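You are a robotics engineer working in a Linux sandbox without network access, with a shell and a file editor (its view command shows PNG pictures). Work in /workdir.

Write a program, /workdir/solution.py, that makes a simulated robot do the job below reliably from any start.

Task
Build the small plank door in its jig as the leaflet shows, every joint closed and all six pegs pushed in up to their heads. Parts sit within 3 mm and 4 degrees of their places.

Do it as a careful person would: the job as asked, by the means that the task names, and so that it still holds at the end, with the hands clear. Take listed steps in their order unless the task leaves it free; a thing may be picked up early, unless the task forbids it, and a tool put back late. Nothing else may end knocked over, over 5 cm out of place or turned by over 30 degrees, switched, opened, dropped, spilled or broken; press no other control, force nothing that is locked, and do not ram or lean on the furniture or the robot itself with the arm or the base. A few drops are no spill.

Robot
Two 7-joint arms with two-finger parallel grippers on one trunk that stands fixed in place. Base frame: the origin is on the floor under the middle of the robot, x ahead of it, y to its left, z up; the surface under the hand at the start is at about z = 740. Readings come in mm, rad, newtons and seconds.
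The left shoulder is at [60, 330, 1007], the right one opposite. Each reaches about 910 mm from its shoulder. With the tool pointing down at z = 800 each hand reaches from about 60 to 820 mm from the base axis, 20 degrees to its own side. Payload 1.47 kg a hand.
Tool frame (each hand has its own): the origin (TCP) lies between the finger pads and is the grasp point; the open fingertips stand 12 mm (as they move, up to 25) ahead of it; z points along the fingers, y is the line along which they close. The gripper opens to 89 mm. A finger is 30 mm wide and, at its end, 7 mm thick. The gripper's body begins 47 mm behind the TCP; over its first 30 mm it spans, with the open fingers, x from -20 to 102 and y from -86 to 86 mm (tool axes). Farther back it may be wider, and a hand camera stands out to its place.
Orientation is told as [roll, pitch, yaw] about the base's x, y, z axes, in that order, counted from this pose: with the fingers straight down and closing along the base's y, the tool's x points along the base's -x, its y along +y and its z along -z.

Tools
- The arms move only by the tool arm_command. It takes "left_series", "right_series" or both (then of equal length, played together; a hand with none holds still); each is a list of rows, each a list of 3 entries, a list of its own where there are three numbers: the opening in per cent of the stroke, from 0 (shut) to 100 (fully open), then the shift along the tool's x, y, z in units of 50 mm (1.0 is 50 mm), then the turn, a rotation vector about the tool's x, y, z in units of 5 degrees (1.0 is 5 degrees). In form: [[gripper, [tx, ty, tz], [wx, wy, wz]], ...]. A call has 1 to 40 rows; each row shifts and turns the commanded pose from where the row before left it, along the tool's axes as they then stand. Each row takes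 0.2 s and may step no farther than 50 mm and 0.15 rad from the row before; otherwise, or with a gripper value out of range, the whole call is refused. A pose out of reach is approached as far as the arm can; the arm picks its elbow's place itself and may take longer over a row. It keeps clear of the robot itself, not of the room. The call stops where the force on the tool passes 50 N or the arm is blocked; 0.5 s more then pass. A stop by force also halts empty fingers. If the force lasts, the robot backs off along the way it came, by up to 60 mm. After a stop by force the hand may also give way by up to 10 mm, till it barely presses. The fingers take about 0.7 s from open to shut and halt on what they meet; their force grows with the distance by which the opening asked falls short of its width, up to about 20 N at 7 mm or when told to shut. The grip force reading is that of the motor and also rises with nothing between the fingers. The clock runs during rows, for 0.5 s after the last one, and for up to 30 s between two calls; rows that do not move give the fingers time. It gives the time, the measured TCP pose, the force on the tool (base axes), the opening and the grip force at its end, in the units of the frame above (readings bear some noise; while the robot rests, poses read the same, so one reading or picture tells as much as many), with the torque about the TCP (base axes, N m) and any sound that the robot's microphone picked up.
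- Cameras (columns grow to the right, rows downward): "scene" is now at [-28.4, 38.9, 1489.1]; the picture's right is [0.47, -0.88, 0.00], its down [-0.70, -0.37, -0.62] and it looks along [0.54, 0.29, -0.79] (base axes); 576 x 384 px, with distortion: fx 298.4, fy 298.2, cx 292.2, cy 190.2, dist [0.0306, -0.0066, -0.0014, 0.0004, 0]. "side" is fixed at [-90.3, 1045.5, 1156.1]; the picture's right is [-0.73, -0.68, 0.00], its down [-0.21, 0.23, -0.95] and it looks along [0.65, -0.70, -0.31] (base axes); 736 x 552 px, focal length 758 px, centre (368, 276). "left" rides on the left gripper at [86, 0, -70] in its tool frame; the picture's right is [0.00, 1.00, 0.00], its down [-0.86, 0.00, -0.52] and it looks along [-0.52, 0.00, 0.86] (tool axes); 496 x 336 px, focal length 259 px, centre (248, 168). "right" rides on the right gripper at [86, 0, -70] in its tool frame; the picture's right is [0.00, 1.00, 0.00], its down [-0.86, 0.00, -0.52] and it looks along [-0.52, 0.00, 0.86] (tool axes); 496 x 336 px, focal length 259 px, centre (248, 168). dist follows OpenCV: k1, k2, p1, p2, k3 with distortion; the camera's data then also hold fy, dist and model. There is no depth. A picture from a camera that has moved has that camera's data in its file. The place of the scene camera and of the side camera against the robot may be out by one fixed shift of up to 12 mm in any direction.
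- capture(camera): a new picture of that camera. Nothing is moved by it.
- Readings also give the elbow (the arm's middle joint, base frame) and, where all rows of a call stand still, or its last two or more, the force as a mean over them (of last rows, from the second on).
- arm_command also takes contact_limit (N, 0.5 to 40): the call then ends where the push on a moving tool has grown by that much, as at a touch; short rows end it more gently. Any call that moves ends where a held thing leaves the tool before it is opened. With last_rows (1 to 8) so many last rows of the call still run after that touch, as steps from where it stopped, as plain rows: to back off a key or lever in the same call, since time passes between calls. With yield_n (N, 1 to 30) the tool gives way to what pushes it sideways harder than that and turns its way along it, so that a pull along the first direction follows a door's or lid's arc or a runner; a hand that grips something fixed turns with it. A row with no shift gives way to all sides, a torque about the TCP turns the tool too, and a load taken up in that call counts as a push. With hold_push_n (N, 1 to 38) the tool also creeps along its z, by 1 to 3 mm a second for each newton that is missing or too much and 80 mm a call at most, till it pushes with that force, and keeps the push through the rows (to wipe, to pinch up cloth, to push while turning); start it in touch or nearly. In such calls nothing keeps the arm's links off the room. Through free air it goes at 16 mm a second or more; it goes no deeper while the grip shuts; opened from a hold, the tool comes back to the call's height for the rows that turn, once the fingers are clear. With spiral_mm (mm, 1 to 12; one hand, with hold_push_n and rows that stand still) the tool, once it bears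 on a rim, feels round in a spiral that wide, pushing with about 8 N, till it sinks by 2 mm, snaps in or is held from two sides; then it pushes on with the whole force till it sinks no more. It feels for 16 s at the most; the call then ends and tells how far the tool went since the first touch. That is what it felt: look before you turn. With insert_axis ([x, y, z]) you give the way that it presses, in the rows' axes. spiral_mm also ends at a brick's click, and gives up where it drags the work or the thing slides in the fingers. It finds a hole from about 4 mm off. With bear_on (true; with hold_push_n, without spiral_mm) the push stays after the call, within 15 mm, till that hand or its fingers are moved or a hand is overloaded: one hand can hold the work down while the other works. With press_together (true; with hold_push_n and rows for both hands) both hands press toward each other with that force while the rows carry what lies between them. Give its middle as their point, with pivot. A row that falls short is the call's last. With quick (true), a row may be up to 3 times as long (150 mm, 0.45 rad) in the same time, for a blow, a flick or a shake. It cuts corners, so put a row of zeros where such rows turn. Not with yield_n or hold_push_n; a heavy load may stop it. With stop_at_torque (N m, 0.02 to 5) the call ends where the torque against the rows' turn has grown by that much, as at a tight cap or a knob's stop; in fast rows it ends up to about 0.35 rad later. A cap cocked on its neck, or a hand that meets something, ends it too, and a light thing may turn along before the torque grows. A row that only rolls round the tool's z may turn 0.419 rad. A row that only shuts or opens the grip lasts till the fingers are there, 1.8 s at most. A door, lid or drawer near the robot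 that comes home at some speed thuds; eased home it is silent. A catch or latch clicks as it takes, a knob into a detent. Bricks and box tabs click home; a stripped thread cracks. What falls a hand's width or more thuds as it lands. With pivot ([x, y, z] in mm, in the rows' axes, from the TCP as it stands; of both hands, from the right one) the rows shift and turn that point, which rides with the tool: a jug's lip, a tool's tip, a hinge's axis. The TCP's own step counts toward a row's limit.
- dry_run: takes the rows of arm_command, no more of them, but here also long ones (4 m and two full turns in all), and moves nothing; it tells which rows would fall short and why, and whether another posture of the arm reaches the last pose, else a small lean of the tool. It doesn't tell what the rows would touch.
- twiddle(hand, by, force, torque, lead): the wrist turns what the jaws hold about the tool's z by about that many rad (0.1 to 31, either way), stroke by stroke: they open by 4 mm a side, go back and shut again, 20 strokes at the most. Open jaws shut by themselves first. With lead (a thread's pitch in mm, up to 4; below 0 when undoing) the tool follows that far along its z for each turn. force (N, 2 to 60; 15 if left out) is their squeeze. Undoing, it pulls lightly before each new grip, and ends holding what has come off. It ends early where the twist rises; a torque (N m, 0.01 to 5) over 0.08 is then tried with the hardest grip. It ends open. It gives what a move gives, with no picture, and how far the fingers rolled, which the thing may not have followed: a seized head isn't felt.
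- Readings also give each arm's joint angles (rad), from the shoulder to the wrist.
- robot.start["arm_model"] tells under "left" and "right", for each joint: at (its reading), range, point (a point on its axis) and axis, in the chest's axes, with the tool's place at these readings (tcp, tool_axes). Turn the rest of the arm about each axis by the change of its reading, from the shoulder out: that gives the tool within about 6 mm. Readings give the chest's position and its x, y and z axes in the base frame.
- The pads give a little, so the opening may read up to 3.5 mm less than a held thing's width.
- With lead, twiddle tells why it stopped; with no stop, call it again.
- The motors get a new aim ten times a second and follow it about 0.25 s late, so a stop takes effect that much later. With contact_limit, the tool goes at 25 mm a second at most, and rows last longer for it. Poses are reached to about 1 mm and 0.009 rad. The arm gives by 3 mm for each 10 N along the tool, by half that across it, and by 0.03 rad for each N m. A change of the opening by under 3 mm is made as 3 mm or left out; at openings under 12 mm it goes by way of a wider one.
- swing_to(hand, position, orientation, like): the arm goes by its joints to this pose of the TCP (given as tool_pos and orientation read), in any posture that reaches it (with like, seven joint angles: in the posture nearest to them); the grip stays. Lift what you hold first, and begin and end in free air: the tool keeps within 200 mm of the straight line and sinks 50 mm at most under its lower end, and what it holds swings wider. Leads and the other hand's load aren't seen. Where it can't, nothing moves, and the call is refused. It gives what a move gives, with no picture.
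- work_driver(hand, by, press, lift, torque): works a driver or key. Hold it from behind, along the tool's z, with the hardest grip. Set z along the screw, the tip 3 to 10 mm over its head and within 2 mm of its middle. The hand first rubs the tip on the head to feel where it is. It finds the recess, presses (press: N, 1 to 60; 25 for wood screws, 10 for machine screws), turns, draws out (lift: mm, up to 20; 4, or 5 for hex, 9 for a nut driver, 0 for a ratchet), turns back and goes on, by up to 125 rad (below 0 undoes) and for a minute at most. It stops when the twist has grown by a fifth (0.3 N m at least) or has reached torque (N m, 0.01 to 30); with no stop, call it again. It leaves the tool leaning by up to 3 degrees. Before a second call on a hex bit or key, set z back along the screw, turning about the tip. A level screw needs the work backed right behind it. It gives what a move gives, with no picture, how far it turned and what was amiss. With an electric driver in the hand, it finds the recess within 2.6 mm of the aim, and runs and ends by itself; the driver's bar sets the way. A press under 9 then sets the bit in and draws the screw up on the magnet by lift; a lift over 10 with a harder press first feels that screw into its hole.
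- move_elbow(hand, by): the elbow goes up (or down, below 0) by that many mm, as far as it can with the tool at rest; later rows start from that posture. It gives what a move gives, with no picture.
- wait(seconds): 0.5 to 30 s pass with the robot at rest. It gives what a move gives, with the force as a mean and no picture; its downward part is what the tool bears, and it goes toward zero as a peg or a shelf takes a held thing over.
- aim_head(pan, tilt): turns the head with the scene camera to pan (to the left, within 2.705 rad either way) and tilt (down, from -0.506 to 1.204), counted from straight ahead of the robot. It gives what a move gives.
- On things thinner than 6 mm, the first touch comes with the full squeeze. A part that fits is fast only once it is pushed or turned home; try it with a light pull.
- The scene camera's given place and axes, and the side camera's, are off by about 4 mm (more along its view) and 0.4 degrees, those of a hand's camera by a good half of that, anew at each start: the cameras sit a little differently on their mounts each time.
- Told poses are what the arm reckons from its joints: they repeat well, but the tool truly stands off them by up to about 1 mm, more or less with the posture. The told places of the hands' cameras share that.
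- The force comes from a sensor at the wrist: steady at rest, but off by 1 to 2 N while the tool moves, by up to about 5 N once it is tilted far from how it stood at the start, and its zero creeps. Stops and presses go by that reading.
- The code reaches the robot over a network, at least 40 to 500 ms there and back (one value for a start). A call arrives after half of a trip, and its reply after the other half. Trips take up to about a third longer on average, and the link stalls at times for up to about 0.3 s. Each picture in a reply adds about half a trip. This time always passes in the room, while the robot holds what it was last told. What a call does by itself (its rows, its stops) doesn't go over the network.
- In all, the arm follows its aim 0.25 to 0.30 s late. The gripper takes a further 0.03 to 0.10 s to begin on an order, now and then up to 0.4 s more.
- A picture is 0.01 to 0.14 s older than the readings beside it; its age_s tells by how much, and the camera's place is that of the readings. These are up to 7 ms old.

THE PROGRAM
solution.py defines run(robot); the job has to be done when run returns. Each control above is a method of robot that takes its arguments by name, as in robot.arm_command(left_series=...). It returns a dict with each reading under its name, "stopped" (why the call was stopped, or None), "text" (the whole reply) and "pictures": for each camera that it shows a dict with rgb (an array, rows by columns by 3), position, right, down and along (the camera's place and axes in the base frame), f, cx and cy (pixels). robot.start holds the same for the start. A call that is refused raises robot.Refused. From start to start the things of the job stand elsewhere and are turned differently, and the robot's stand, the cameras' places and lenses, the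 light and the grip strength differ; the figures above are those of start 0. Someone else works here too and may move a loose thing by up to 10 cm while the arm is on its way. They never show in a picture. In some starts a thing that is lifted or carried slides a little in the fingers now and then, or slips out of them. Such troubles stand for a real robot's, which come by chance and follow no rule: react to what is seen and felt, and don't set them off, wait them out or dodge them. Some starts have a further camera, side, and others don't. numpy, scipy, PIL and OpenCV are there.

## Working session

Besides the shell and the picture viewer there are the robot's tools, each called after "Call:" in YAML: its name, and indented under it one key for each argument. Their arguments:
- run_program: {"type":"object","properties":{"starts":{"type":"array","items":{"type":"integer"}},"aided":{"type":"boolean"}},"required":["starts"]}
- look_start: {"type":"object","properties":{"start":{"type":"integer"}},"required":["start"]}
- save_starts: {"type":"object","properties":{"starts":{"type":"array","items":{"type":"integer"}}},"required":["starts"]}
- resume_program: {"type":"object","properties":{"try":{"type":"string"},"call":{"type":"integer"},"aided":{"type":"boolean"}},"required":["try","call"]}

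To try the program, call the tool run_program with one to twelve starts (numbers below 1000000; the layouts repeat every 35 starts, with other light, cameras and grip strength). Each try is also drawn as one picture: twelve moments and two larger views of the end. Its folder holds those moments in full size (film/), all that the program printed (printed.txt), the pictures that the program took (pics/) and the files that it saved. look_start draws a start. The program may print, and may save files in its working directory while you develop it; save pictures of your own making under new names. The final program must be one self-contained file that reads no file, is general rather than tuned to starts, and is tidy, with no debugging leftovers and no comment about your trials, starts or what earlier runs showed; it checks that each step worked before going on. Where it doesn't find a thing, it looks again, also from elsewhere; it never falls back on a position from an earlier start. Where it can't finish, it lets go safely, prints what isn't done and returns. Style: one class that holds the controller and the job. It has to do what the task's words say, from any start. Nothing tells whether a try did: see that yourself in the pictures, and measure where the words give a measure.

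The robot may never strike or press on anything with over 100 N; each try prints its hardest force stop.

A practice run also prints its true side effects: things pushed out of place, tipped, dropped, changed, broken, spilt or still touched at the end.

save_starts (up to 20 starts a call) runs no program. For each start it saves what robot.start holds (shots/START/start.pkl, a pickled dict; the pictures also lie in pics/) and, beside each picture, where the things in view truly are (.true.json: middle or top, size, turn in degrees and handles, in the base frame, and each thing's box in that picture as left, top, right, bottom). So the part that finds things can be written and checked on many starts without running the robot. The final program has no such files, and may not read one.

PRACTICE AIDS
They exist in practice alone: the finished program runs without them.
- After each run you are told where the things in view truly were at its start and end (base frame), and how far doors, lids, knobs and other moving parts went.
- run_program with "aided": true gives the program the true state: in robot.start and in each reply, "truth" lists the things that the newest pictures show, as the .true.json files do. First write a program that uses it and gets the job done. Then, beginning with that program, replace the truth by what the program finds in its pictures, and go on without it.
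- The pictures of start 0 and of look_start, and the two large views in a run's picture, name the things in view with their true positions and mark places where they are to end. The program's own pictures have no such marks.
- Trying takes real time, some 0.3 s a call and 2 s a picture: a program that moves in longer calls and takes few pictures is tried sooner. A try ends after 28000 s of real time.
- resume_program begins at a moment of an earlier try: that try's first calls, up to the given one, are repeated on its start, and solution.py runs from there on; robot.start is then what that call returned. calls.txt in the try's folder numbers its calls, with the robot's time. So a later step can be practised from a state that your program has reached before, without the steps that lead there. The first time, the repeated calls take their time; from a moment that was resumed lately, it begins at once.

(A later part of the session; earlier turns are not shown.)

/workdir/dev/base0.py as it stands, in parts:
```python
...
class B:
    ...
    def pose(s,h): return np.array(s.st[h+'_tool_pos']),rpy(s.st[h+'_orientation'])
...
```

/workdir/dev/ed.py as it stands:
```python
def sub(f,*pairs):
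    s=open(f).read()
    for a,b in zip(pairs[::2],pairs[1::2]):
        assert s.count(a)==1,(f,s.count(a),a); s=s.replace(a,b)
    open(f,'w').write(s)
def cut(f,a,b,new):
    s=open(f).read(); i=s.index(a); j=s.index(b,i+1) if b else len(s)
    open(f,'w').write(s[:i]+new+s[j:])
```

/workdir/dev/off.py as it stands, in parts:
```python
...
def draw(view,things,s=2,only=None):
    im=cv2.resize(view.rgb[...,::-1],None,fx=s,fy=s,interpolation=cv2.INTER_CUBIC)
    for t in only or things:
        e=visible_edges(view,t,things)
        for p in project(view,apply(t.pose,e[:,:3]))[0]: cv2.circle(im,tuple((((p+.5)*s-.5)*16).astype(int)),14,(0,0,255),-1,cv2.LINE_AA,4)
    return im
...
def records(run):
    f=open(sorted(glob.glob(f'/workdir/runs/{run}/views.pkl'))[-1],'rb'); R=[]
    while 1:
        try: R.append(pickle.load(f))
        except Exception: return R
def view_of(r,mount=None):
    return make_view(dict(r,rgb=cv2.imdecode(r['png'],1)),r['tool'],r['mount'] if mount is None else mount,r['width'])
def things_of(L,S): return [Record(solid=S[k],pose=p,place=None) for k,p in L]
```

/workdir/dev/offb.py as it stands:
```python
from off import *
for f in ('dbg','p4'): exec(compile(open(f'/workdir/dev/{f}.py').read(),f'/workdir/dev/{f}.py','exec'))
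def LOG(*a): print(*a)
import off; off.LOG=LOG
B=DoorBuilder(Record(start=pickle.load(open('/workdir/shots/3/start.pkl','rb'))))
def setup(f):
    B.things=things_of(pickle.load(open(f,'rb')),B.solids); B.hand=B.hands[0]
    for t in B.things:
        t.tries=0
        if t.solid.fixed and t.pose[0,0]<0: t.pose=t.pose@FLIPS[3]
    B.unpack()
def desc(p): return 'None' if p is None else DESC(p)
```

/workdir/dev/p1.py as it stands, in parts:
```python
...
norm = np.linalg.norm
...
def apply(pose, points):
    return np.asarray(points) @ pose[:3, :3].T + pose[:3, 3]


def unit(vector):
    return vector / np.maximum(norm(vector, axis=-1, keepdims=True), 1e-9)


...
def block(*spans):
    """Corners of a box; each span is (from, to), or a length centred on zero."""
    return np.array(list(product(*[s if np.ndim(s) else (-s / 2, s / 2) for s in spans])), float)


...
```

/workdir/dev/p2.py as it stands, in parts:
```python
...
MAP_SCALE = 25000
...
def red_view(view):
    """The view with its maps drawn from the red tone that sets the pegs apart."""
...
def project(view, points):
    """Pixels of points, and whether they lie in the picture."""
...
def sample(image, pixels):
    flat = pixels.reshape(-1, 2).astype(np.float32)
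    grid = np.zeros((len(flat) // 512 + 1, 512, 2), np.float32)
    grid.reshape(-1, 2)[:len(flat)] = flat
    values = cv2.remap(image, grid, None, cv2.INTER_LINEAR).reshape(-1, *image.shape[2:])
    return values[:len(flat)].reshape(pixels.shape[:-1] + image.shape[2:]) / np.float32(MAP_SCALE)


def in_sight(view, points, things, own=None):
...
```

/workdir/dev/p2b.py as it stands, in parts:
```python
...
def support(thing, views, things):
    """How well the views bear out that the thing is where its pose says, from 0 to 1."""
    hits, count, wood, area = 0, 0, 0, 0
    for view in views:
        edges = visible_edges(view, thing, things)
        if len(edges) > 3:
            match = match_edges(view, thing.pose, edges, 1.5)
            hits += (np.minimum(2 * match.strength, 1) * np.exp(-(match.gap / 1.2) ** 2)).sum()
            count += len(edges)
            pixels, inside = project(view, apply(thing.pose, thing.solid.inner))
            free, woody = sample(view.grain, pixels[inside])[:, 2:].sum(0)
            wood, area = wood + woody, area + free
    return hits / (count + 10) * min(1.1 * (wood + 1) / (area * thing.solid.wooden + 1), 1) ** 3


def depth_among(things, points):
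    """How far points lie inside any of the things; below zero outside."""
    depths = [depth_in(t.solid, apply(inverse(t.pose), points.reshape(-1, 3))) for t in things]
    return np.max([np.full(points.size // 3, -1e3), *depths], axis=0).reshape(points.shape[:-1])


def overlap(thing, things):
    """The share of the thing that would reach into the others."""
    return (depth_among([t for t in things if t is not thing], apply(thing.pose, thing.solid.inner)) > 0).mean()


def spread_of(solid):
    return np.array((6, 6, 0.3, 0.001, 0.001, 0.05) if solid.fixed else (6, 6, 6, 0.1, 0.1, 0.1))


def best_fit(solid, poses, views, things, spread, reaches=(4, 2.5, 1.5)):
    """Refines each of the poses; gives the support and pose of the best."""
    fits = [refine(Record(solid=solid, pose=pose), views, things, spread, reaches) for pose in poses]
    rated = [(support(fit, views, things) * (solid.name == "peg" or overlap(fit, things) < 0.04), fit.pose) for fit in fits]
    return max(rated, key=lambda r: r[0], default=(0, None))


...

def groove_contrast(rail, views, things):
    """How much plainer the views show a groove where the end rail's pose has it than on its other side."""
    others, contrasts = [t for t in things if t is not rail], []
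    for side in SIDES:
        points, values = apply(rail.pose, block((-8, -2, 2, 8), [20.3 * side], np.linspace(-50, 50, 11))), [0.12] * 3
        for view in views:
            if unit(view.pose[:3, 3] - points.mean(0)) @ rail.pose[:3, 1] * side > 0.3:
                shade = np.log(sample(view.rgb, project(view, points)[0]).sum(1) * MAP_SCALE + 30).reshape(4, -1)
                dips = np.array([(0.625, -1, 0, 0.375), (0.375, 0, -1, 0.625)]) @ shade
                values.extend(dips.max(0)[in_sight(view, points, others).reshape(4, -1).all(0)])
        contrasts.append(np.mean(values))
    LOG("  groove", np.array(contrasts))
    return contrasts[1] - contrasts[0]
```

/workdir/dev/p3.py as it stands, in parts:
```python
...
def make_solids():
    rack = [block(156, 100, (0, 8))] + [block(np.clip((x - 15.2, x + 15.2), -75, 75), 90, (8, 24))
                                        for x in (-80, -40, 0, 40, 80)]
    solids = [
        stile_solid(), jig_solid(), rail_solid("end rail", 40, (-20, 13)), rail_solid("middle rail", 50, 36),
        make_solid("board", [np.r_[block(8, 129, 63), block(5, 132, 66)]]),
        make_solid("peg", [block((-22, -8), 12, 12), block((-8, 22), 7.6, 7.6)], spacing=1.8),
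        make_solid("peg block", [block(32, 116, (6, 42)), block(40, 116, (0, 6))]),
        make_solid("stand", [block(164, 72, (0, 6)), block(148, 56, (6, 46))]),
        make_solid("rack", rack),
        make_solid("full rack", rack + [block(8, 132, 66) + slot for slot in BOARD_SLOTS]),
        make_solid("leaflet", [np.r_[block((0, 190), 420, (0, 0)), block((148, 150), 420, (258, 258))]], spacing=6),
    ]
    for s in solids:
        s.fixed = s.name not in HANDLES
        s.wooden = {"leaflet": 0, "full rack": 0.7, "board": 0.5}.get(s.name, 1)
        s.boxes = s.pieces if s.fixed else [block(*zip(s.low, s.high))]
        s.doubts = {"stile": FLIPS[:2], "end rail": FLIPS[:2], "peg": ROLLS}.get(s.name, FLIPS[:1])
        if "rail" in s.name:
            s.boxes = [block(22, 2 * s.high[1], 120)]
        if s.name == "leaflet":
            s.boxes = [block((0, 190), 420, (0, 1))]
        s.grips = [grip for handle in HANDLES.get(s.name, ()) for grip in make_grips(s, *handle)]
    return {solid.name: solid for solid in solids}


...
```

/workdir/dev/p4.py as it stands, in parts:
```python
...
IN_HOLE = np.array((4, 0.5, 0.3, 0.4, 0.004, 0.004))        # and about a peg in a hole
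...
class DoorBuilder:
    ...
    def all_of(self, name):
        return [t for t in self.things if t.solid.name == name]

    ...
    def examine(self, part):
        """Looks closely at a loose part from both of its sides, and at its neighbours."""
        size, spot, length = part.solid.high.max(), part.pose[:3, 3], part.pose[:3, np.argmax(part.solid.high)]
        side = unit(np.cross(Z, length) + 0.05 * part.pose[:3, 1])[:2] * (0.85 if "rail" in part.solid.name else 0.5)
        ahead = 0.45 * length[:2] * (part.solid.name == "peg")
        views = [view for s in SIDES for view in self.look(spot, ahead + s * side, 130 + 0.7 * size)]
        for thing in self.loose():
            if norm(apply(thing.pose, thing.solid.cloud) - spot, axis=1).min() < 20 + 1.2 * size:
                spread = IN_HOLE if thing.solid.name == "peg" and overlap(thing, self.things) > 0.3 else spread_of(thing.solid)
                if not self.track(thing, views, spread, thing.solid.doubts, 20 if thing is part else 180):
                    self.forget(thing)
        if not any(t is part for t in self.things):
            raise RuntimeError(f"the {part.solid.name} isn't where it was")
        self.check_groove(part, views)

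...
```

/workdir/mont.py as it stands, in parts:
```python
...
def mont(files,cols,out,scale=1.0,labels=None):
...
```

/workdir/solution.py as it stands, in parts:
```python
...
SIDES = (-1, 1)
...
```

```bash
        """Shifts, one after another, that take the part clear of its neighbours; none if something lies on it."""
        others = [t for t in self.things if t is not part]
        skin = apply(part.pose, part.solid.inner)
        length = part.pose[:3, np.argmax(part.solid.high)]
        for first in (0 * Z, -38 * length, 38 * length):
            if first[2] > -5 and all((depth_among(others, skin + first + Z * up) > 0).mean() < 0.015
                                     for up in (0, 8, 20, 40, 60)):
                return [first, first + Z * next(up for up in range(75, 999, 25)
                                                if depth_among(others, skin + first + Z * up).max() < -12)]
        return None

    def blockers(self, place):
        """The loose parts that lie in the way to a place."""
        way = np.vstack([apply(shift(-place.axis * level) @ place.pose, self.solids[place.kind].cloud)
                         for level in np.arange(0, place.depth + 40, 15)])
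        return [t for t in self.loose() if depth_among([t], way).max() > -3]

    def spots(self, part, flips):
        """Free places where the part can be put down, to be taken anew; the cheapest leave it ready for the door."""
        solid, others, spots = part.solid, [t for t in self.things if t is not part], []

        def resting(base, spin):
            return base @ shift(-Z * apply(spin, solid.cloud)[:, 2].min()) @ spin

        if solid.name == "board":
            for rack, (x, y, _), on_end in product(self.all_of("rack"), BOARD_SLOTS, (0, 1)):
                pose = resting(rack.pose @ shift(x, y, 8), turn(X * np.pi / 2 * on_end))
                if all(norm((t.pose - pose)[:3, 3] * (1, 0.2, 0.2 + (t is part))) > 20 for t in self.loose()):
                    spots.append(make_place(pose, FLIPS, (16,), price=x / 40 + 8 * on_end - 16))
        if solid.name == "stile":
            for base, yaw, roll in product(self.all_of("stand") + self.all_of("peg block"), (0, -0.7, 0.7), (-0.3, 0.3)):
                pose = resting(base.pose @ shift(Z * base.solid.high[2]) @ turn(Z * yaw), turn(Y * roll))
                if base.solid.name == "stand" or not yaw:
                    spots.append(make_place(pose, flips, price=10))
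        flat, cloud = turn(Y * np.pi / 2 * (solid.name not in ("stile", "peg"))), self.obstacles(part)[::4]
        free = []
        for x, y, yaw in product(range(-190, 120, 50), range(-160, 560, 50), np.radians(np.arange(0, 180, 30))):
            base = self.jig.pose @ shift(x, y, 0) @ turn(Z * yaw)
            room = -depth_in(solid, apply(inverse(base @ flat), cloud * (X + Y) + Z * self.table)).max()
            if room > 20 and apply(base @ flat, solid.cloud)[:, 0].min() > self.jig.pose[0, 3] - 235:
                out = (base[:3, 3] - self.hands[0].arm.points[0]) * (X + Y)
                askew = 1 - abs(unit(out) @ (base @ flat)[:3, np.argmax(solid.high)])
                far = norm(base[:3, 3] - self.hand.arm.points[0]) > 740
                free.append((abs(norm(out) - 500) / 100 + 40 / min(room, 60) + askew * ("rail" in solid.name) + 3 * far, base))
        for price, base in sorted(free, key=lambda f: f[0])[:30:3]:
            spots.append(make_place(resting(base, flat), flips, price=price))
            if solid.name == "stile":
                spots.append(make_place(resting(base, turn(Y * 0.6)), FLIPS, price=price + 18))
        return [s for s in spots if overlap(Record(solid=solid, pose=s.pose), others) < 0.01]

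    # ------------------------------------------------------------ handling

    def take(self, plan):
        """Picks the part up as planned."""
        hand, part, take = self.hand, plan.part, plan.take
        part.tries += 1
        if not any(self.travel(plan.above, plan.path, width) for width in (max(take.opening, 70), take.opening)):
            raise RuntimeError("there is no way to the " + part.solid.name)
        for height in (60, 0):
            if not self.track(part, [self.snap()], FINE * (0.5 if part.solid.name == "peg" else 1)):
                raise RuntimeError(f"the {part.solid.name} isn't where it was")
            if height:
                self.open_to(take.opening)
                if not self.feel(pick_pose(part) @ take.hold, 8):
                    raise RuntimeError("the fingers met something beside the " + part.solid.name)
        miss = offset(pick_pose(part) @ take.hold, hand.pose)
        self.open_to(0)
        if not -5 < hand.width - take.width < 4:
            self.open_to(take.opening)
            raise RuntimeError(f"the fingers didn't get the {part.solid.name}")
        self.held, self.errand, self.grip = part, plan, inverse(nudge(take.hold, miss * (1, 0, 1, 0, 1, 0)))
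        start = hand.aim
        for step in self.way_out_of(plan):
            if not self.feel(shift(step) @ start, 25):
                raise RuntimeError(f"the {part.solid.name} didn't come free")

    @staticmethod
    def way_out_of(plan):
        return [step for pose in plan.out if norm(step := (pose - plan.take.pose)[:3, 3]) > 0]

    def check_grip(self):
        """Looks how the held part sits in the fingers; gives the view."""
        view, across = self.snap(), np.abs(self.grip[1, :3]) > 0.7
        if not self.track(self.held, [view], np.r_[np.where(across, 0.5, 5), np.where(across, 0.08, 0.008)]):
            raise RuntimeError(f"the {self.held.solid.name} isn't in the fingers as it should be")
        self.grip = inverse(self.hand.pose) @ self.held.pose
        return view

    def deliver(self, plan):
        """Takes the held part to its place, feels it in and lets go."""
        hand, part, place, aside = self.hand, plan.part, plan.place, np.zeros(3)
        sideways = np.array([np.cross(self.jig.pose[:3, 1], place.axis), self.jig.pose[:3, 1]])

        def at(level):
            return shift(aside - place.axis * level) @ self.goal(place) @ plan.flip @ inverse(self.grip)

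        def level_now():
            return (self.goal(place)[:3, 3] - part.pose[:3, 3]) @ place.axis

        self.check_grip()
        if not self.travel(at(place.depth + 30), between(at(place.depth + 30), at(plan.short))):
            raise RuntimeError(f"there is no way to the place of the {part.solid.name}")
        self.check_grip()
        self.feel(at(place.depth + 6), 5)
        for gate, end in zip(place.gates, [*np.add(place.gates[1:], 6), plan.short + 4]):
            for probe in aside + PROBES @ sideways:
                if level_now() < gate + 3:
                    self.feel(shift(place.axis * (level_now() - gate - 6)) @ hand.aim, 25)
                view, aside = self.check_grip(), probe
                for other, _ in place.anchors:
                    self.track(other.part, [view], FINE, least=60)
                self.follow(between(hand.aim, at(gate + 4)))
                entered = self.feel(at(gate - 7), 5, 1) or level_now() < gate - 4
                if entered and part.solid.name == "stile":
                    self.check_grip()
                    entered = self.misfit(part, place)[1] < gate - 3
                LOG("  probe", gate, probe, entered, "level %.1f" % level_now())
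                if entered and (self.feel(at(end), place.force, 2.5) or level_now() < end + 5):
                    break
            else:
                raise RuntimeError(f"the {part.solid.name} doesn't enter its place")
        self.feel(at(plan.short or -14), place.force, 1)
        LOG("  home level %.1f short %d" % (level_now(), plan.short))
        if level_now() < -2 and place.axis[2] > -0.5:
            self.follow(between(hand.aim, at(-1.5), step=1))
        self.let_go(plan.take.opening, -place.axis * (place.depth - plan.short + 35))
        part.pose = self.goal(place) @ plan.flip

    def let_go(self, opening, retreat):
        """Opens the fingers and draws them off the part."""
        hand, self.held = self.hand, None
        self.open_to(opening)
        if abs(unit(retreat) @ hand.aim[:3, 1]) > 0.3:
            retreat = -60 * hand.aim[:3, 2]
        self.feel(shift(retreat) @ hand.aim, 15)
        self.rise()

    def put_back(self):
        """Lays the held part down where it was taken or, with no way there, where the hand is."""
        plan, part = self.errand, self.held
        if plan.place.axis[2] > -0.5:
            self.feel(shift(-40 * plan.place.axis) @ self.hand.aim, 25)
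        self.rise()
        any(self.travel(shift(Z * up) @ plan.out[1]) for up in (0, 60))
        height = -hand_extent(self.hand.aim, plan.take.opening, -Z) - self.table
        self.feel(shift(Z * (2 - height)) @ self.hand.aim, 4, 2.5)
        self.let_go(plan.take.opening, 50 * Z)
        for other, _ in plan.place.anchors if part.tries > 1 else ():
            self.secure(other.part, other)

    def recover(self):
        """After a setback: gets the hand empty and clear."""
        for _ in range(3):
            with suppress(RuntimeError, self.robot.Refused):
                return self.put_back() if self.held else self.rise()
        if self.held:
            self.let_go(self.errand.take.opening, 50 * Z)

    def inspect(self, part, place):
        """Looks at a part in the door and at those that it joins."""
        slant, height = (0.6, 0.8 if place.kind == "end rail" else 0.4), 170 + 0.4 * part.solid.high.max()
        views = [view for s in SIDES for view in self.look(part.pose[:3, 3], np.multiply(slant, (1, s)), height)]
        for other, _ in place.anchors:
            self.track(other.part, views, 2 * FINE, least=60)
        outward, peg = -place.axis @ part.pose[:3, :3], place.kind == "peg"
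        doubts = [shift(outward * level) @ roll for level in np.arange(0, place.depth, 5)
                  for roll in (ROLLS if peg else ROLLS[:1])]
        part.pose = self.goal(place) @ self.misfit(part, place)[2]
        if not self.track(part, views, 1.5 * IN_HOLE if peg else 3 * FINE, doubts):
            self.forget(part)
            raise RuntimeError(f"the {part.solid.name} isn't in its place")
        self.check_groove(part, views)
        LOG("  inspect", part.solid.name, offset(self.goal(place), part.pose @ self.misfit(part, place)[2]) * (1, 1, 1, 57, 57, 57), np.array(self.misfit(part, place)[:2]))

    def press(self, part, place):
        """Pushes a part home with the tips of the shut fingers; gives how far short they stopped."""
        hand, goal = self.hand, self.goal(place)
        _, gap, flip = self.misfit(part, place)
        raised = np.clip((part.pose @ flip)[2, 1] * 50, -0.7, 0.7) * part.solid.high[1] * (place.kind == "stile")
        spot = apply(goal, Y * raised) - place.axis * (np.abs(place.axis @ goal[:3, :3]) @ part.solid.high)
        cloud, tips = self.obstacles(part, spot), block(30, 14, (0, fingertip(0)))
        poses = [self.jig.pose @ tool_pose((0, 0, 0), np.radians(a))
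                 for a in product((0, -15, 15), (0, -20, -35, -50), (-90, 90, 0, 180))]
        for pose in sorted(poses, key=lambda p: round(-p[:3, 2] @ place.axis + abs(p[:3, 1] @ place.axis), 2)):
            corners = apply(pose, tips)
            pose = shift(spot - corners[corners @ place.axis > (corners @ place.axis).max() - 1].mean(0)) @ pose
            near, far = (shift(-place.axis * (gap + d)) @ pose for d in (6, 35))
            if stretch(hand.arm, pose) < REACH and self.clearance(pose, 0, cloud) > 2 and (
                    self.travel(far, between(far, pose), 0)):
                self.feel(near, 8)
                self.feel(shift(place.axis * 14) @ pose, place.force * (1 + gap / (gap + 3)), 1)
                short = (pose[:3, 3] - hand.pose[:3, 3]) @ place.axis
                LOG("  pressed", short)
                self.follow(between(hand.aim, near, step=1.5) + between(near, far, step=10))
                self.rise()
                return short
        return gap

    def secure(self, part, place):
        """Checks that the part is home, pressing it if not, and only then counts it as built in."""
        part.place = place.part = None
        felt = np.inf
        for slack in (1.5, 2.2, 2.8):
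            self.inspect(part, place)
            beside, gap, flip = self.misfit(part, place)
            if beside > 7:
                break
            if gap < slack + 2 * (place.kind == "board") or felt < 1.5 and gap < 5:
                part.place, place.part, place.flip = place, part, flip
                return
            felt = self.press(part, place)
        raise RuntimeError(f"the {part.solid.name} doesn't sit right")

    def carry(self, part, places):
        """Takes the part to one of the places, if there is a way; gives that place."""
        plan = self.plan(part, places)
        LOG("PLAN", DESC(plan) if plan else ("none", part.solid.name, part.pose[:3, 3], len(places)))
        if plan:
            self.take(plan)
            self.deliver(plan)
        return plan and plan.place

    def set_aside(self, part, flips=FLIPS):
        """Moves a part to a better spot, with whichever hand can; tells whether one could."""
        spots, (left, right) = self.spots(part, flips), self.hands
        if self.carry(part, spots):
            return True
        self.hand = right
        possible = self.plan(part, spots)
        self.hand = left
        if possible:
            self.switch_to(right)
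            if right.mount is MOUNT:
                views = self.circle(self.all_of("rack")[0].pose[:3, 3] - 60 * X, 300)
                right.mount = calibrate(right.mount, views, [t for t in self.things if t.solid.wooden], False)
                LOG("right mount", offset(MOUNT, right.mount) * (1, 1, 1, 1e3, 1e3, 1e3))
            self.examine(part)
        return possible and self.carry(part, spots)

    def candidates(self, places):
        """The loose parts for these places: far rails before the door bars the way, and a stile the right way up."""
        parts = [t for t in self.loose() if t.solid.name in [place.kind for place in places]]
        if places[0].kind == "stile":
            return sorted(parts, key=lambda t: -t.pose[2, 2] * places[0].flips[0][2, 2])[:1]
        return sorted(parts, key=lambda t: (t.tries // 3, t.pose[0, 3] * (-1 if "rail" in t.solid.name else 1)))

    def advance(self, places):
        """Fills one of the places, or makes that easier by moving a part."""
        self.search(places)
        parts, blockers = self.candidates(places), [self.blockers(place) for place in places]
        for part, place in product(parts, places):
            if place.kind == part.solid.name and max(self.misfit(part, place)[:2]) < 4 and not part.tries:
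                part.tries += 1
                return self.secure(part, place)
        for part in parts:
            free = [p for p, b in zip(places, blockers) if p.kind == part.solid.name and all(t is part for t in b)]
            if free and self.way_out(part):
                self.examine(part)
                if place := self.carry(part, free):
                    return self.secure(part, place)
                if self.set_aside(part, free[0].flips if part.solid.name == "stile" else FLIPS):
                    return None
        stuck = sum(blockers, []) or parts
        nearness = [(depth_among(stuck, apply(t.pose, t.solid.cloud)).max(), t) for t in self.loose()]
        for depth, part in sorted(nearness, key=lambda n: 30 * n[1].tries - n[0]):
            if depth > -60:
                self.examine(part)
                if self.set_aside(part):
                    return None
        raise RuntimeError("no part can be taken")

    def open_places(self):
        """The empty places of the first step that has any."""
        return next(filter(None, ([place for place in step if not place.part] for step in self.steps)), [])

    def proceed(self):
        """Does the next piece of work; tells whether the door is then finished and checked."""
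        self.switch_to(self.hands[0])
        if not self.steps:
            self.survey()
        elif self.open_places():
            self.advance(self.open_places())
        else:
            for place in self.steps[-2] + self.steps[-1]:
                self.secure(place.part, place)
            return True
        return False

    def build(self):
        RESUME(self)
        patience, most, trouble = 2, -1, None
        while patience:
            CHECKPOINT(self)
            try:
                if self.proceed():
                    break
            except (RuntimeError, self.robot.Refused) as error:
                LOG("SETBACK", error)
                trouble = error
                self.recover()
            built = sum(bool(place.part) for step in self.steps for place in step) if self.steps else -1
            patience, most = (PATIENCE, built) if built > most else (patience - 1, most)
        with suppress(RuntimeError, self.robot.Refused):
            self.park()
        if not patience:
            missing = [place.kind for step in self.steps for place in step if not place.part]
            print(f"Not done: {', '.join(missing) or 'the door'} ({trouble})")
E
python3 - <<'E'
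from ed import *
sub('p4.py','OPEN = 88.8\n','OPEN = 88.8\nPATIENCE = 12                       # attempts without progress before giving up\nFRAME = ["stile", "stile", "middle rail", "end rail", "end rail"]\n')
sub('p2.py','''def calibrate(mount, views, things, reaches=(4, 3, 3, 2, 2, 1.5, 1.5)):
    """Fits the camera's seat on the hand together with the poses of things seen from many sides."""
    stiffness = np.tile((0.02, 0.02, 0.02, 100, 100, 100), len(things) + 1)
''','''def calibrate(mount, views, things, movable=True):
    """Fits the camera's seat on the hand to things seen from many sides, and their poses too if they are movable."""
    stiffness = np.outer([1] + [1 if movable else 1e9] * len(things), (0.02, 0.02, 0.02, 100, 100, 100)).ravel()
''','''    for reach in reaches:
        matrix, vector = np.diag(stiffness), np.zeros''','''    for reach in (9, 7, 5) * (not movable) + (4, 3, 3, 2, 2, 1.5, 1.5):
        matrix, vector = np.diag(stiffness), np.zeros''')
sub('dbg.py','def SAVE(','''def FORCE(hand, reply): hand.force, hand.torque = np.array(reply[hand.name + "_wrist_force"]), np.array(reply[hand.name + "_wrist_torque"])
def SAVE(''','''("left_", "right_", "time", "chest", "head pan")''','''("left_", "right_", "time", "chest", "head pan", "left joints allow", "right joints allow")''')
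sub('offb.py','t.moves=0','t.tries=0')
E
cat > t11.py <<'E'
from offb import *
for run,pairs in (('012_start5',((38,39),(45,46),(47,48),(54,55))),('012_start28',((37,38),(44,45),(55,56)))):
    R=records(run)
    for a,b in pairs:
        T=things_of(R[b+1]['things'],B.solids); V=[view_of(R[a]),view_of(R[b])]
        for t in T:
            if t.solid.name=='end rail' and all(project(v,t.pose[:3,3])[1] for v in V): print(run,a,t.pose[:3,3],end=''); groove_contrast(t,V,T)
R=records('013_start5')
for idx in ((9,10),(11,),(14,),(15,),(16,),(17,),(18,),(19,20)):
    B.things=things_of(R[idx[0]]['things'],B.solids); V=[view_of(R[i]) for i in idx]; print(idx)
    for t in B.all_of('peg'):
        if project(V[0],t.pose[:3,3])[1]: B.track(t,V,IN_HOLE if overlap(t,B.things)>.3 else np.array((5,.5,5,.008,.08,.008)),ROLLS)
E
python3 t11.py
```

```text
012_start5 38 [633.15 698.42 754.03]Traceback (most recent call last):
  File "/workdir/dev/t11.py", line 7, in <module>
    if t.solid.name=='end rail' and all(project(v,t.pose[:3,3])[1] for v in V): print(run,a,t.pose[:3,3],end=''); groove_contrast(t,V,T)
                                                                                                                  ~~~~~~~~~~~~~~~^^^^^^^
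  File "/workdir/dev/p2b.py", line 202, in groove_contrast
    LOG("  groove", np.array(contrasts))
    ^^^
NameError: name 'LOG' is not defined
```

```bash
cd /workdir/dev; sed -i 's/^def LOG(\*a): print(\*a)/def LOG(*a): print(*a)\nimport off; off.LOG=LOG/' offb.py; python3 t11.py
```

```text
012_start5 38 [633.15 698.42 754.03]  groove [0.12 0.19]
012_start5 45 [571.14 175.13 870.02]  groove [0.12 0.12]
012_start5 47 [314.52 596.15 751.09]  groove [0.09 0.54]
012_start5 54 [572.34 504.83 870.32]  groove [0.12 0.12]
012_start28 37 [602.98 788.11 751.64]  groove [0.12 0.27]
012_start28 44 [571.94 174.98 870.47]  groove [0.12 0.12]
012_start28 55 [362.18 627.68 751.06]  groove [0.09 0.04]
(9, 10)
  FAILTRACK peg 88 [0.04 0.06 0.06 0.02] [419.84 -18.07 767.88] [-0.08  0.09  0.04 46.54 -0.01 -0.01]
  FAILTRACK peg 81 [0.05 0.03 0.05 0.02] [420.04  19.51 766.43] [ 0.49 -0.03 -0.02 12.54 -0.   -0.  ]
  FAILTRACK peg 88 [0.04 0.04 0.04 0.01] [420.59  59.09 766.34] [ 0.95 -0.01 -0.01 -2.87 -0.   -0.  ]
(11,)
  FAILTRACK peg 43 [0.1  0.1  0.06 0.08] [420.48 -17.21 766.81] [ 0.12 -0.06  0.01 -9.25  0.    0.  ]
  FAILTRACK peg 44 [0.12 0.11 0.06 0.08] [421.06  20.81 766.64] [ 0.75 -0.12  0.01 -5.61 -0.    0.01]
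  FAILTRACK peg 41 [0.14 0.07 0.07 0.1 ] [421.45  59.19 767.35] [ 1.15  0.04  0.01  0.55  0.   -0.  ]
(14,)
  FAILTRACK peg 43 [0.06 0.07 0.04 0.06] [420.27 -17.19 766.8 ] [ -0.09  -0.03   0.02 -27.04   0.     0.  ]
  FAILTRACK peg 43 [0.12 0.1  0.08 0.09] [421.12  20.58 767.42] [ 0.85 -0.24  0.04 -6.3   0.    0.02]
  FAILTRACK peg 41 [0.11 0.09 0.08 0.08] [419.6   58.61 768.08] [-0.59  0.06  0.    4.41  0.   -0.  ]
(15,)
  FAILTRACK peg 43 [0.06 0.05 0.08 0.08] [422.13 -17.91 766.85] [ 1.77 -0.75 -0.01 -5.88  0.09  0.23]
  track peg unseen 18
  FAILTRACK peg 41 [0.13 0.06 0.07 0.12] [421.59  58.85 768.25] [ 1.37  0.1   0.03  4.41  0.   -0.01]
(16,)
  FAILTRACK peg 43 [0.08 0.07 0.05 0.07] [421.04 -17.27 766.84] [ 0.68 -0.12  0.04 -7.69  0.    0.01]
  FAILTRACK peg 43 [0.11 0.09 0.1  0.09] [421.06  20.78 767.37] [ 0.79 -0.04  0.01 -6.54  0.    0.  ]
  track peg unseen 9
(17,)
  track peg unseen 9
(18,)
  track peg unseen 9
(19, 20)
  FAILTRACK peg 88 [0.05 0.04 0.03 0.02] [566.42 175.54 787.5 ] [ -0.87  -0.16   0.02 -11.3   -0.     0.01]
```

```bash
cd /workdir/dev; python3 - <<'E'
from ed import *
sub('p2b.py','''project(view, apply(thing.pose, thing.solid.inner))
            free, woody''','''project(view, apply(thing.pose, thing.solid.core))
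            free, woody''','''apply(thing.pose, thing.solid.inner)) > 0).mean()''','''apply(thing.pose, thing.solid.core)) > 0).mean()''',
'''(solid.name == "peg" or overlap(fit, things) < 0.04)''','''(overlap(fit, things) < 0.04)''')
sub('p3.py','''        if "rail" in s.name:''','''        s.core = s.inner[s.inner[:, 0] < -8] if s.name == "peg" else s.inner
        if "rail" in s.name:''')
sub('p4.py','''                spread = IN_HOLE if thing.solid.name == "peg" and overlap(thing, self.things) > 0.3 else spread_of(thing.solid)
''','''                stored = depth_among(self.all_of("peg block"), thing.pose[None, :3, 3]) > 0
                spread = IN_HOLE if stored else spread_of(thing.solid)
''')
sub('t11.py',"IN_HOLE if overlap(t,B.things)>.3","IN_HOLE if depth_among([x for x in B.things if x is not t],t.pose[None,:3,3])>0")
E
python3 t11.py | tail -n +8; cat > t12.py <<'E'
from offb import *
ims=[]
for run,idx in (('012_start28',(55,56,37,38)),('012_start5',(38,39,47,48))):
    R=records(run)
    for i in idx:
        im=cv2.imdecode(R[i]['png'],1)[20:230,110:390,::-1]; ims.append(cv2.resize(im,None,fx=1.7,fy=1.7,interpolation=cv2.INTER_CUBIC))
mont(ims,4,'/workdir/view/a.png',1,list(range(8)))
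E
python3 t12.py
```

```text
(9, 10)
  track peg 88 [0.34 0.42 0.45 0.44] [419.84 -18.07 767.88] [-0.08  0.09  0.04 46.54 -0.01 -0.01]
  FAILTRACK peg 81 [0.35 0.27 0.38 0.43] [421.24  20.07 766.53] [1.69 0.4  0.33 7.72 0.21 0.08]
  FAILTRACK peg 88 [0.36 0.38 0.36 0.41] [420.67  58.29 766.59] [ 1.04 -0.82  0.2  -7.37  0.08 -0.07]
(11,)
  track peg 43 [0.45 0.45 0.3  0.51] [420.31 -17.27 767.21] [-0.04 -0.13  0.42 -7.01 -0.18  0.02]
  track peg 44 [0.47 0.45 0.   0.44] [421.06  20.81 766.64] [ 0.75 -0.12  0.01 -5.61 -0.    0.01]
  track peg 41 [0.   0.3  0.26 0.56] [420.94  59.02 767.98] [ 0.67 -0.21  0.64  0.09 -0.   -0.05]
(14,)
  FAILTRACK peg 43 [0.27 0.33 0.22 0.38] [420.38 -18.1  766.78] [  0.02  -0.94  -0.05 -14.54   0.19  -0.19]
  track peg 43 [0.53 0.48 0.38] [421.12  20.58 767.42] [ 0.85 -0.24  0.04 -6.3   0.    0.02]
  track peg 41 [0.45 0.38 0.   0.41] [419.6   58.61 768.08] [-0.59  0.06  0.    4.41  0.   -0.  ]
(15,)
  FAILTRACK peg 43 [0.17 0.11 0.2  0.26] [419.51 -17.08 767.4 ] [-0.84  0.05  0.63  1.03  0.2  -0.03]
  track peg unseen 18
  FAILTRACK peg 41 [0.   0.17 0.19 0.34] [419.25  58.51 768.17] [-0.98 -0.18  0.03 -2.88  0.06  0.5 ]
(16,)
  FAILTRACK peg 43 [0.35 0.   0.21 0.38] [419.93 -17.71 767.4 ] [ -0.41  -0.58   0.59 -17.65  -0.05  -0.04]
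  track peg 43 [0.46 0.39 0.42 0.43] [421.06  20.78 767.37] [ 0.79 -0.04  0.01 -6.54  0.    0.  ]
  track peg unseen 9
(17,)
  track peg unseen 9
(18,)
  track peg unseen 9
(19, 20)
  track peg 88 [0.45 0.32 0.2  0.48] [567.93 175.18 784.01] [ 0.65 -0.52 -3.47 -1.01 -4.71 -0.38]
```

View /workdir/view/a.png

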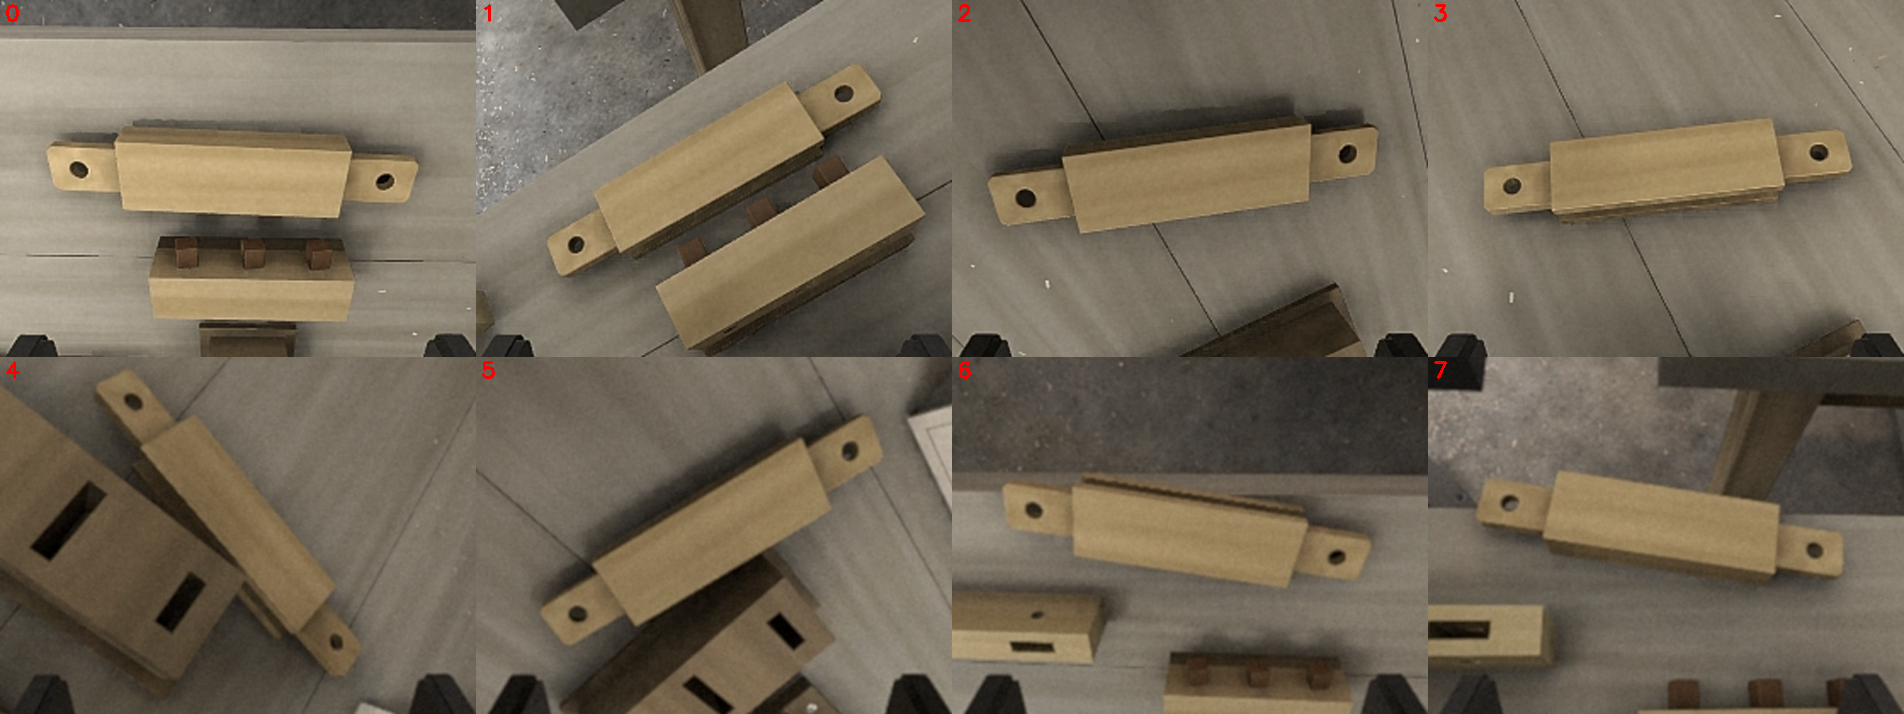

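```bash
cd /workdir/dev; python3 - <<'E'
from ed import *
cut('p2b.py','def groove_contrast',None,'''def groove_contrast(rail, views, things):
    """How much plainer the views show a dark groove where the end rail's pose has it than on its other side."""
    others, contrasts = [t for t in things if t is not rail], []
    for side in SIDES:
        points = apply(rail.pose, block(np.linspace(-8, 8, 9), [20.3 * side], np.linspace(-50, 50, 21)))
        total, count = 0.07, 1
        for view in views:
            seen = in_sight(view, points, others).reshape(9, -1).all(0)
            facing = unit(view.pose[:3, 3] - points.mean(0)) @ rail.pose[:3, 1] * side
            if facing > 0.25 and seen.any():
                red = sample(view.rgb, project(view, points)[0])[:, 0] * MAP_SCALE
                shade = np.log(red + 10).reshape(9, -1)[:, seen].mean(1)
                valley = max(min(shade[:k + 1].max(), shade[k:].max()) - shade[k] for k in range(1, 8))
                total, count = total + valley * facing * seen.sum(), count + facing * seen.sum()
        contrasts.append(total / count)
    LOG("  groove", np.array(contrasts))
    return contrasts[1] - contrasts[0]

''')
E
python3 t11.py | head -7; cat > t12.py <<'E'
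from offb import *
ims=[]
R=records('013_start5')
for i,y in ((9,59),(10,59),(14,59),(15,59),(16,None),(18,None),(19,None),(20,None)):
    T=things_of(R[i]['things'],B.solids); v=view_of(R[i]); P=[t for t in T if t.solid.name=='peg']
    t=min(P,key=lambda t:abs(t.pose[1,3]-(y or 110)))
    c=project(v,apply(t.pose,[-12,0,0]))[0].astype(int); rv=red_view(v)
    m=Record(**vars(rv)); m.rgb=np.dstack([(rv.grain[...,3]/MAP_SCALE*120+norm(rv.slopes.astype(float),axis=2)/MAP_SCALE*1500).clip(0,255).astype(np.uint8)]*3)
    for w in (v,m):
        im=draw(w,T,4,[t]); ims.append(im[4*c[1]-120:4*c[1]+120,4*c[0]-120:4*c[0]+120])
mont(ims,8,'/workdir/view/a.png',1,list(range(16)))
E
python3 t12.py
```

```text
012_start5 38 [633.15 698.42 754.03]  groove [0.07 0.17]
012_start5 45 [571.14 175.13 870.02]  groove [0.07 0.07]
012_start5 47 [314.52 596.15 751.09]  groove [0.03 0.52]
012_start5 54 [572.34 504.83 870.32]  groove [0.07 0.07]
012_start28 37 [602.98 788.11 751.64]  groove [0.07 0.17]
012_start28 44 [571.94 174.98 870.47]  groove [0.07 0.07]
012_start28 55 [362.18 627.68 751.06]  groove [0.04 0.07]
```

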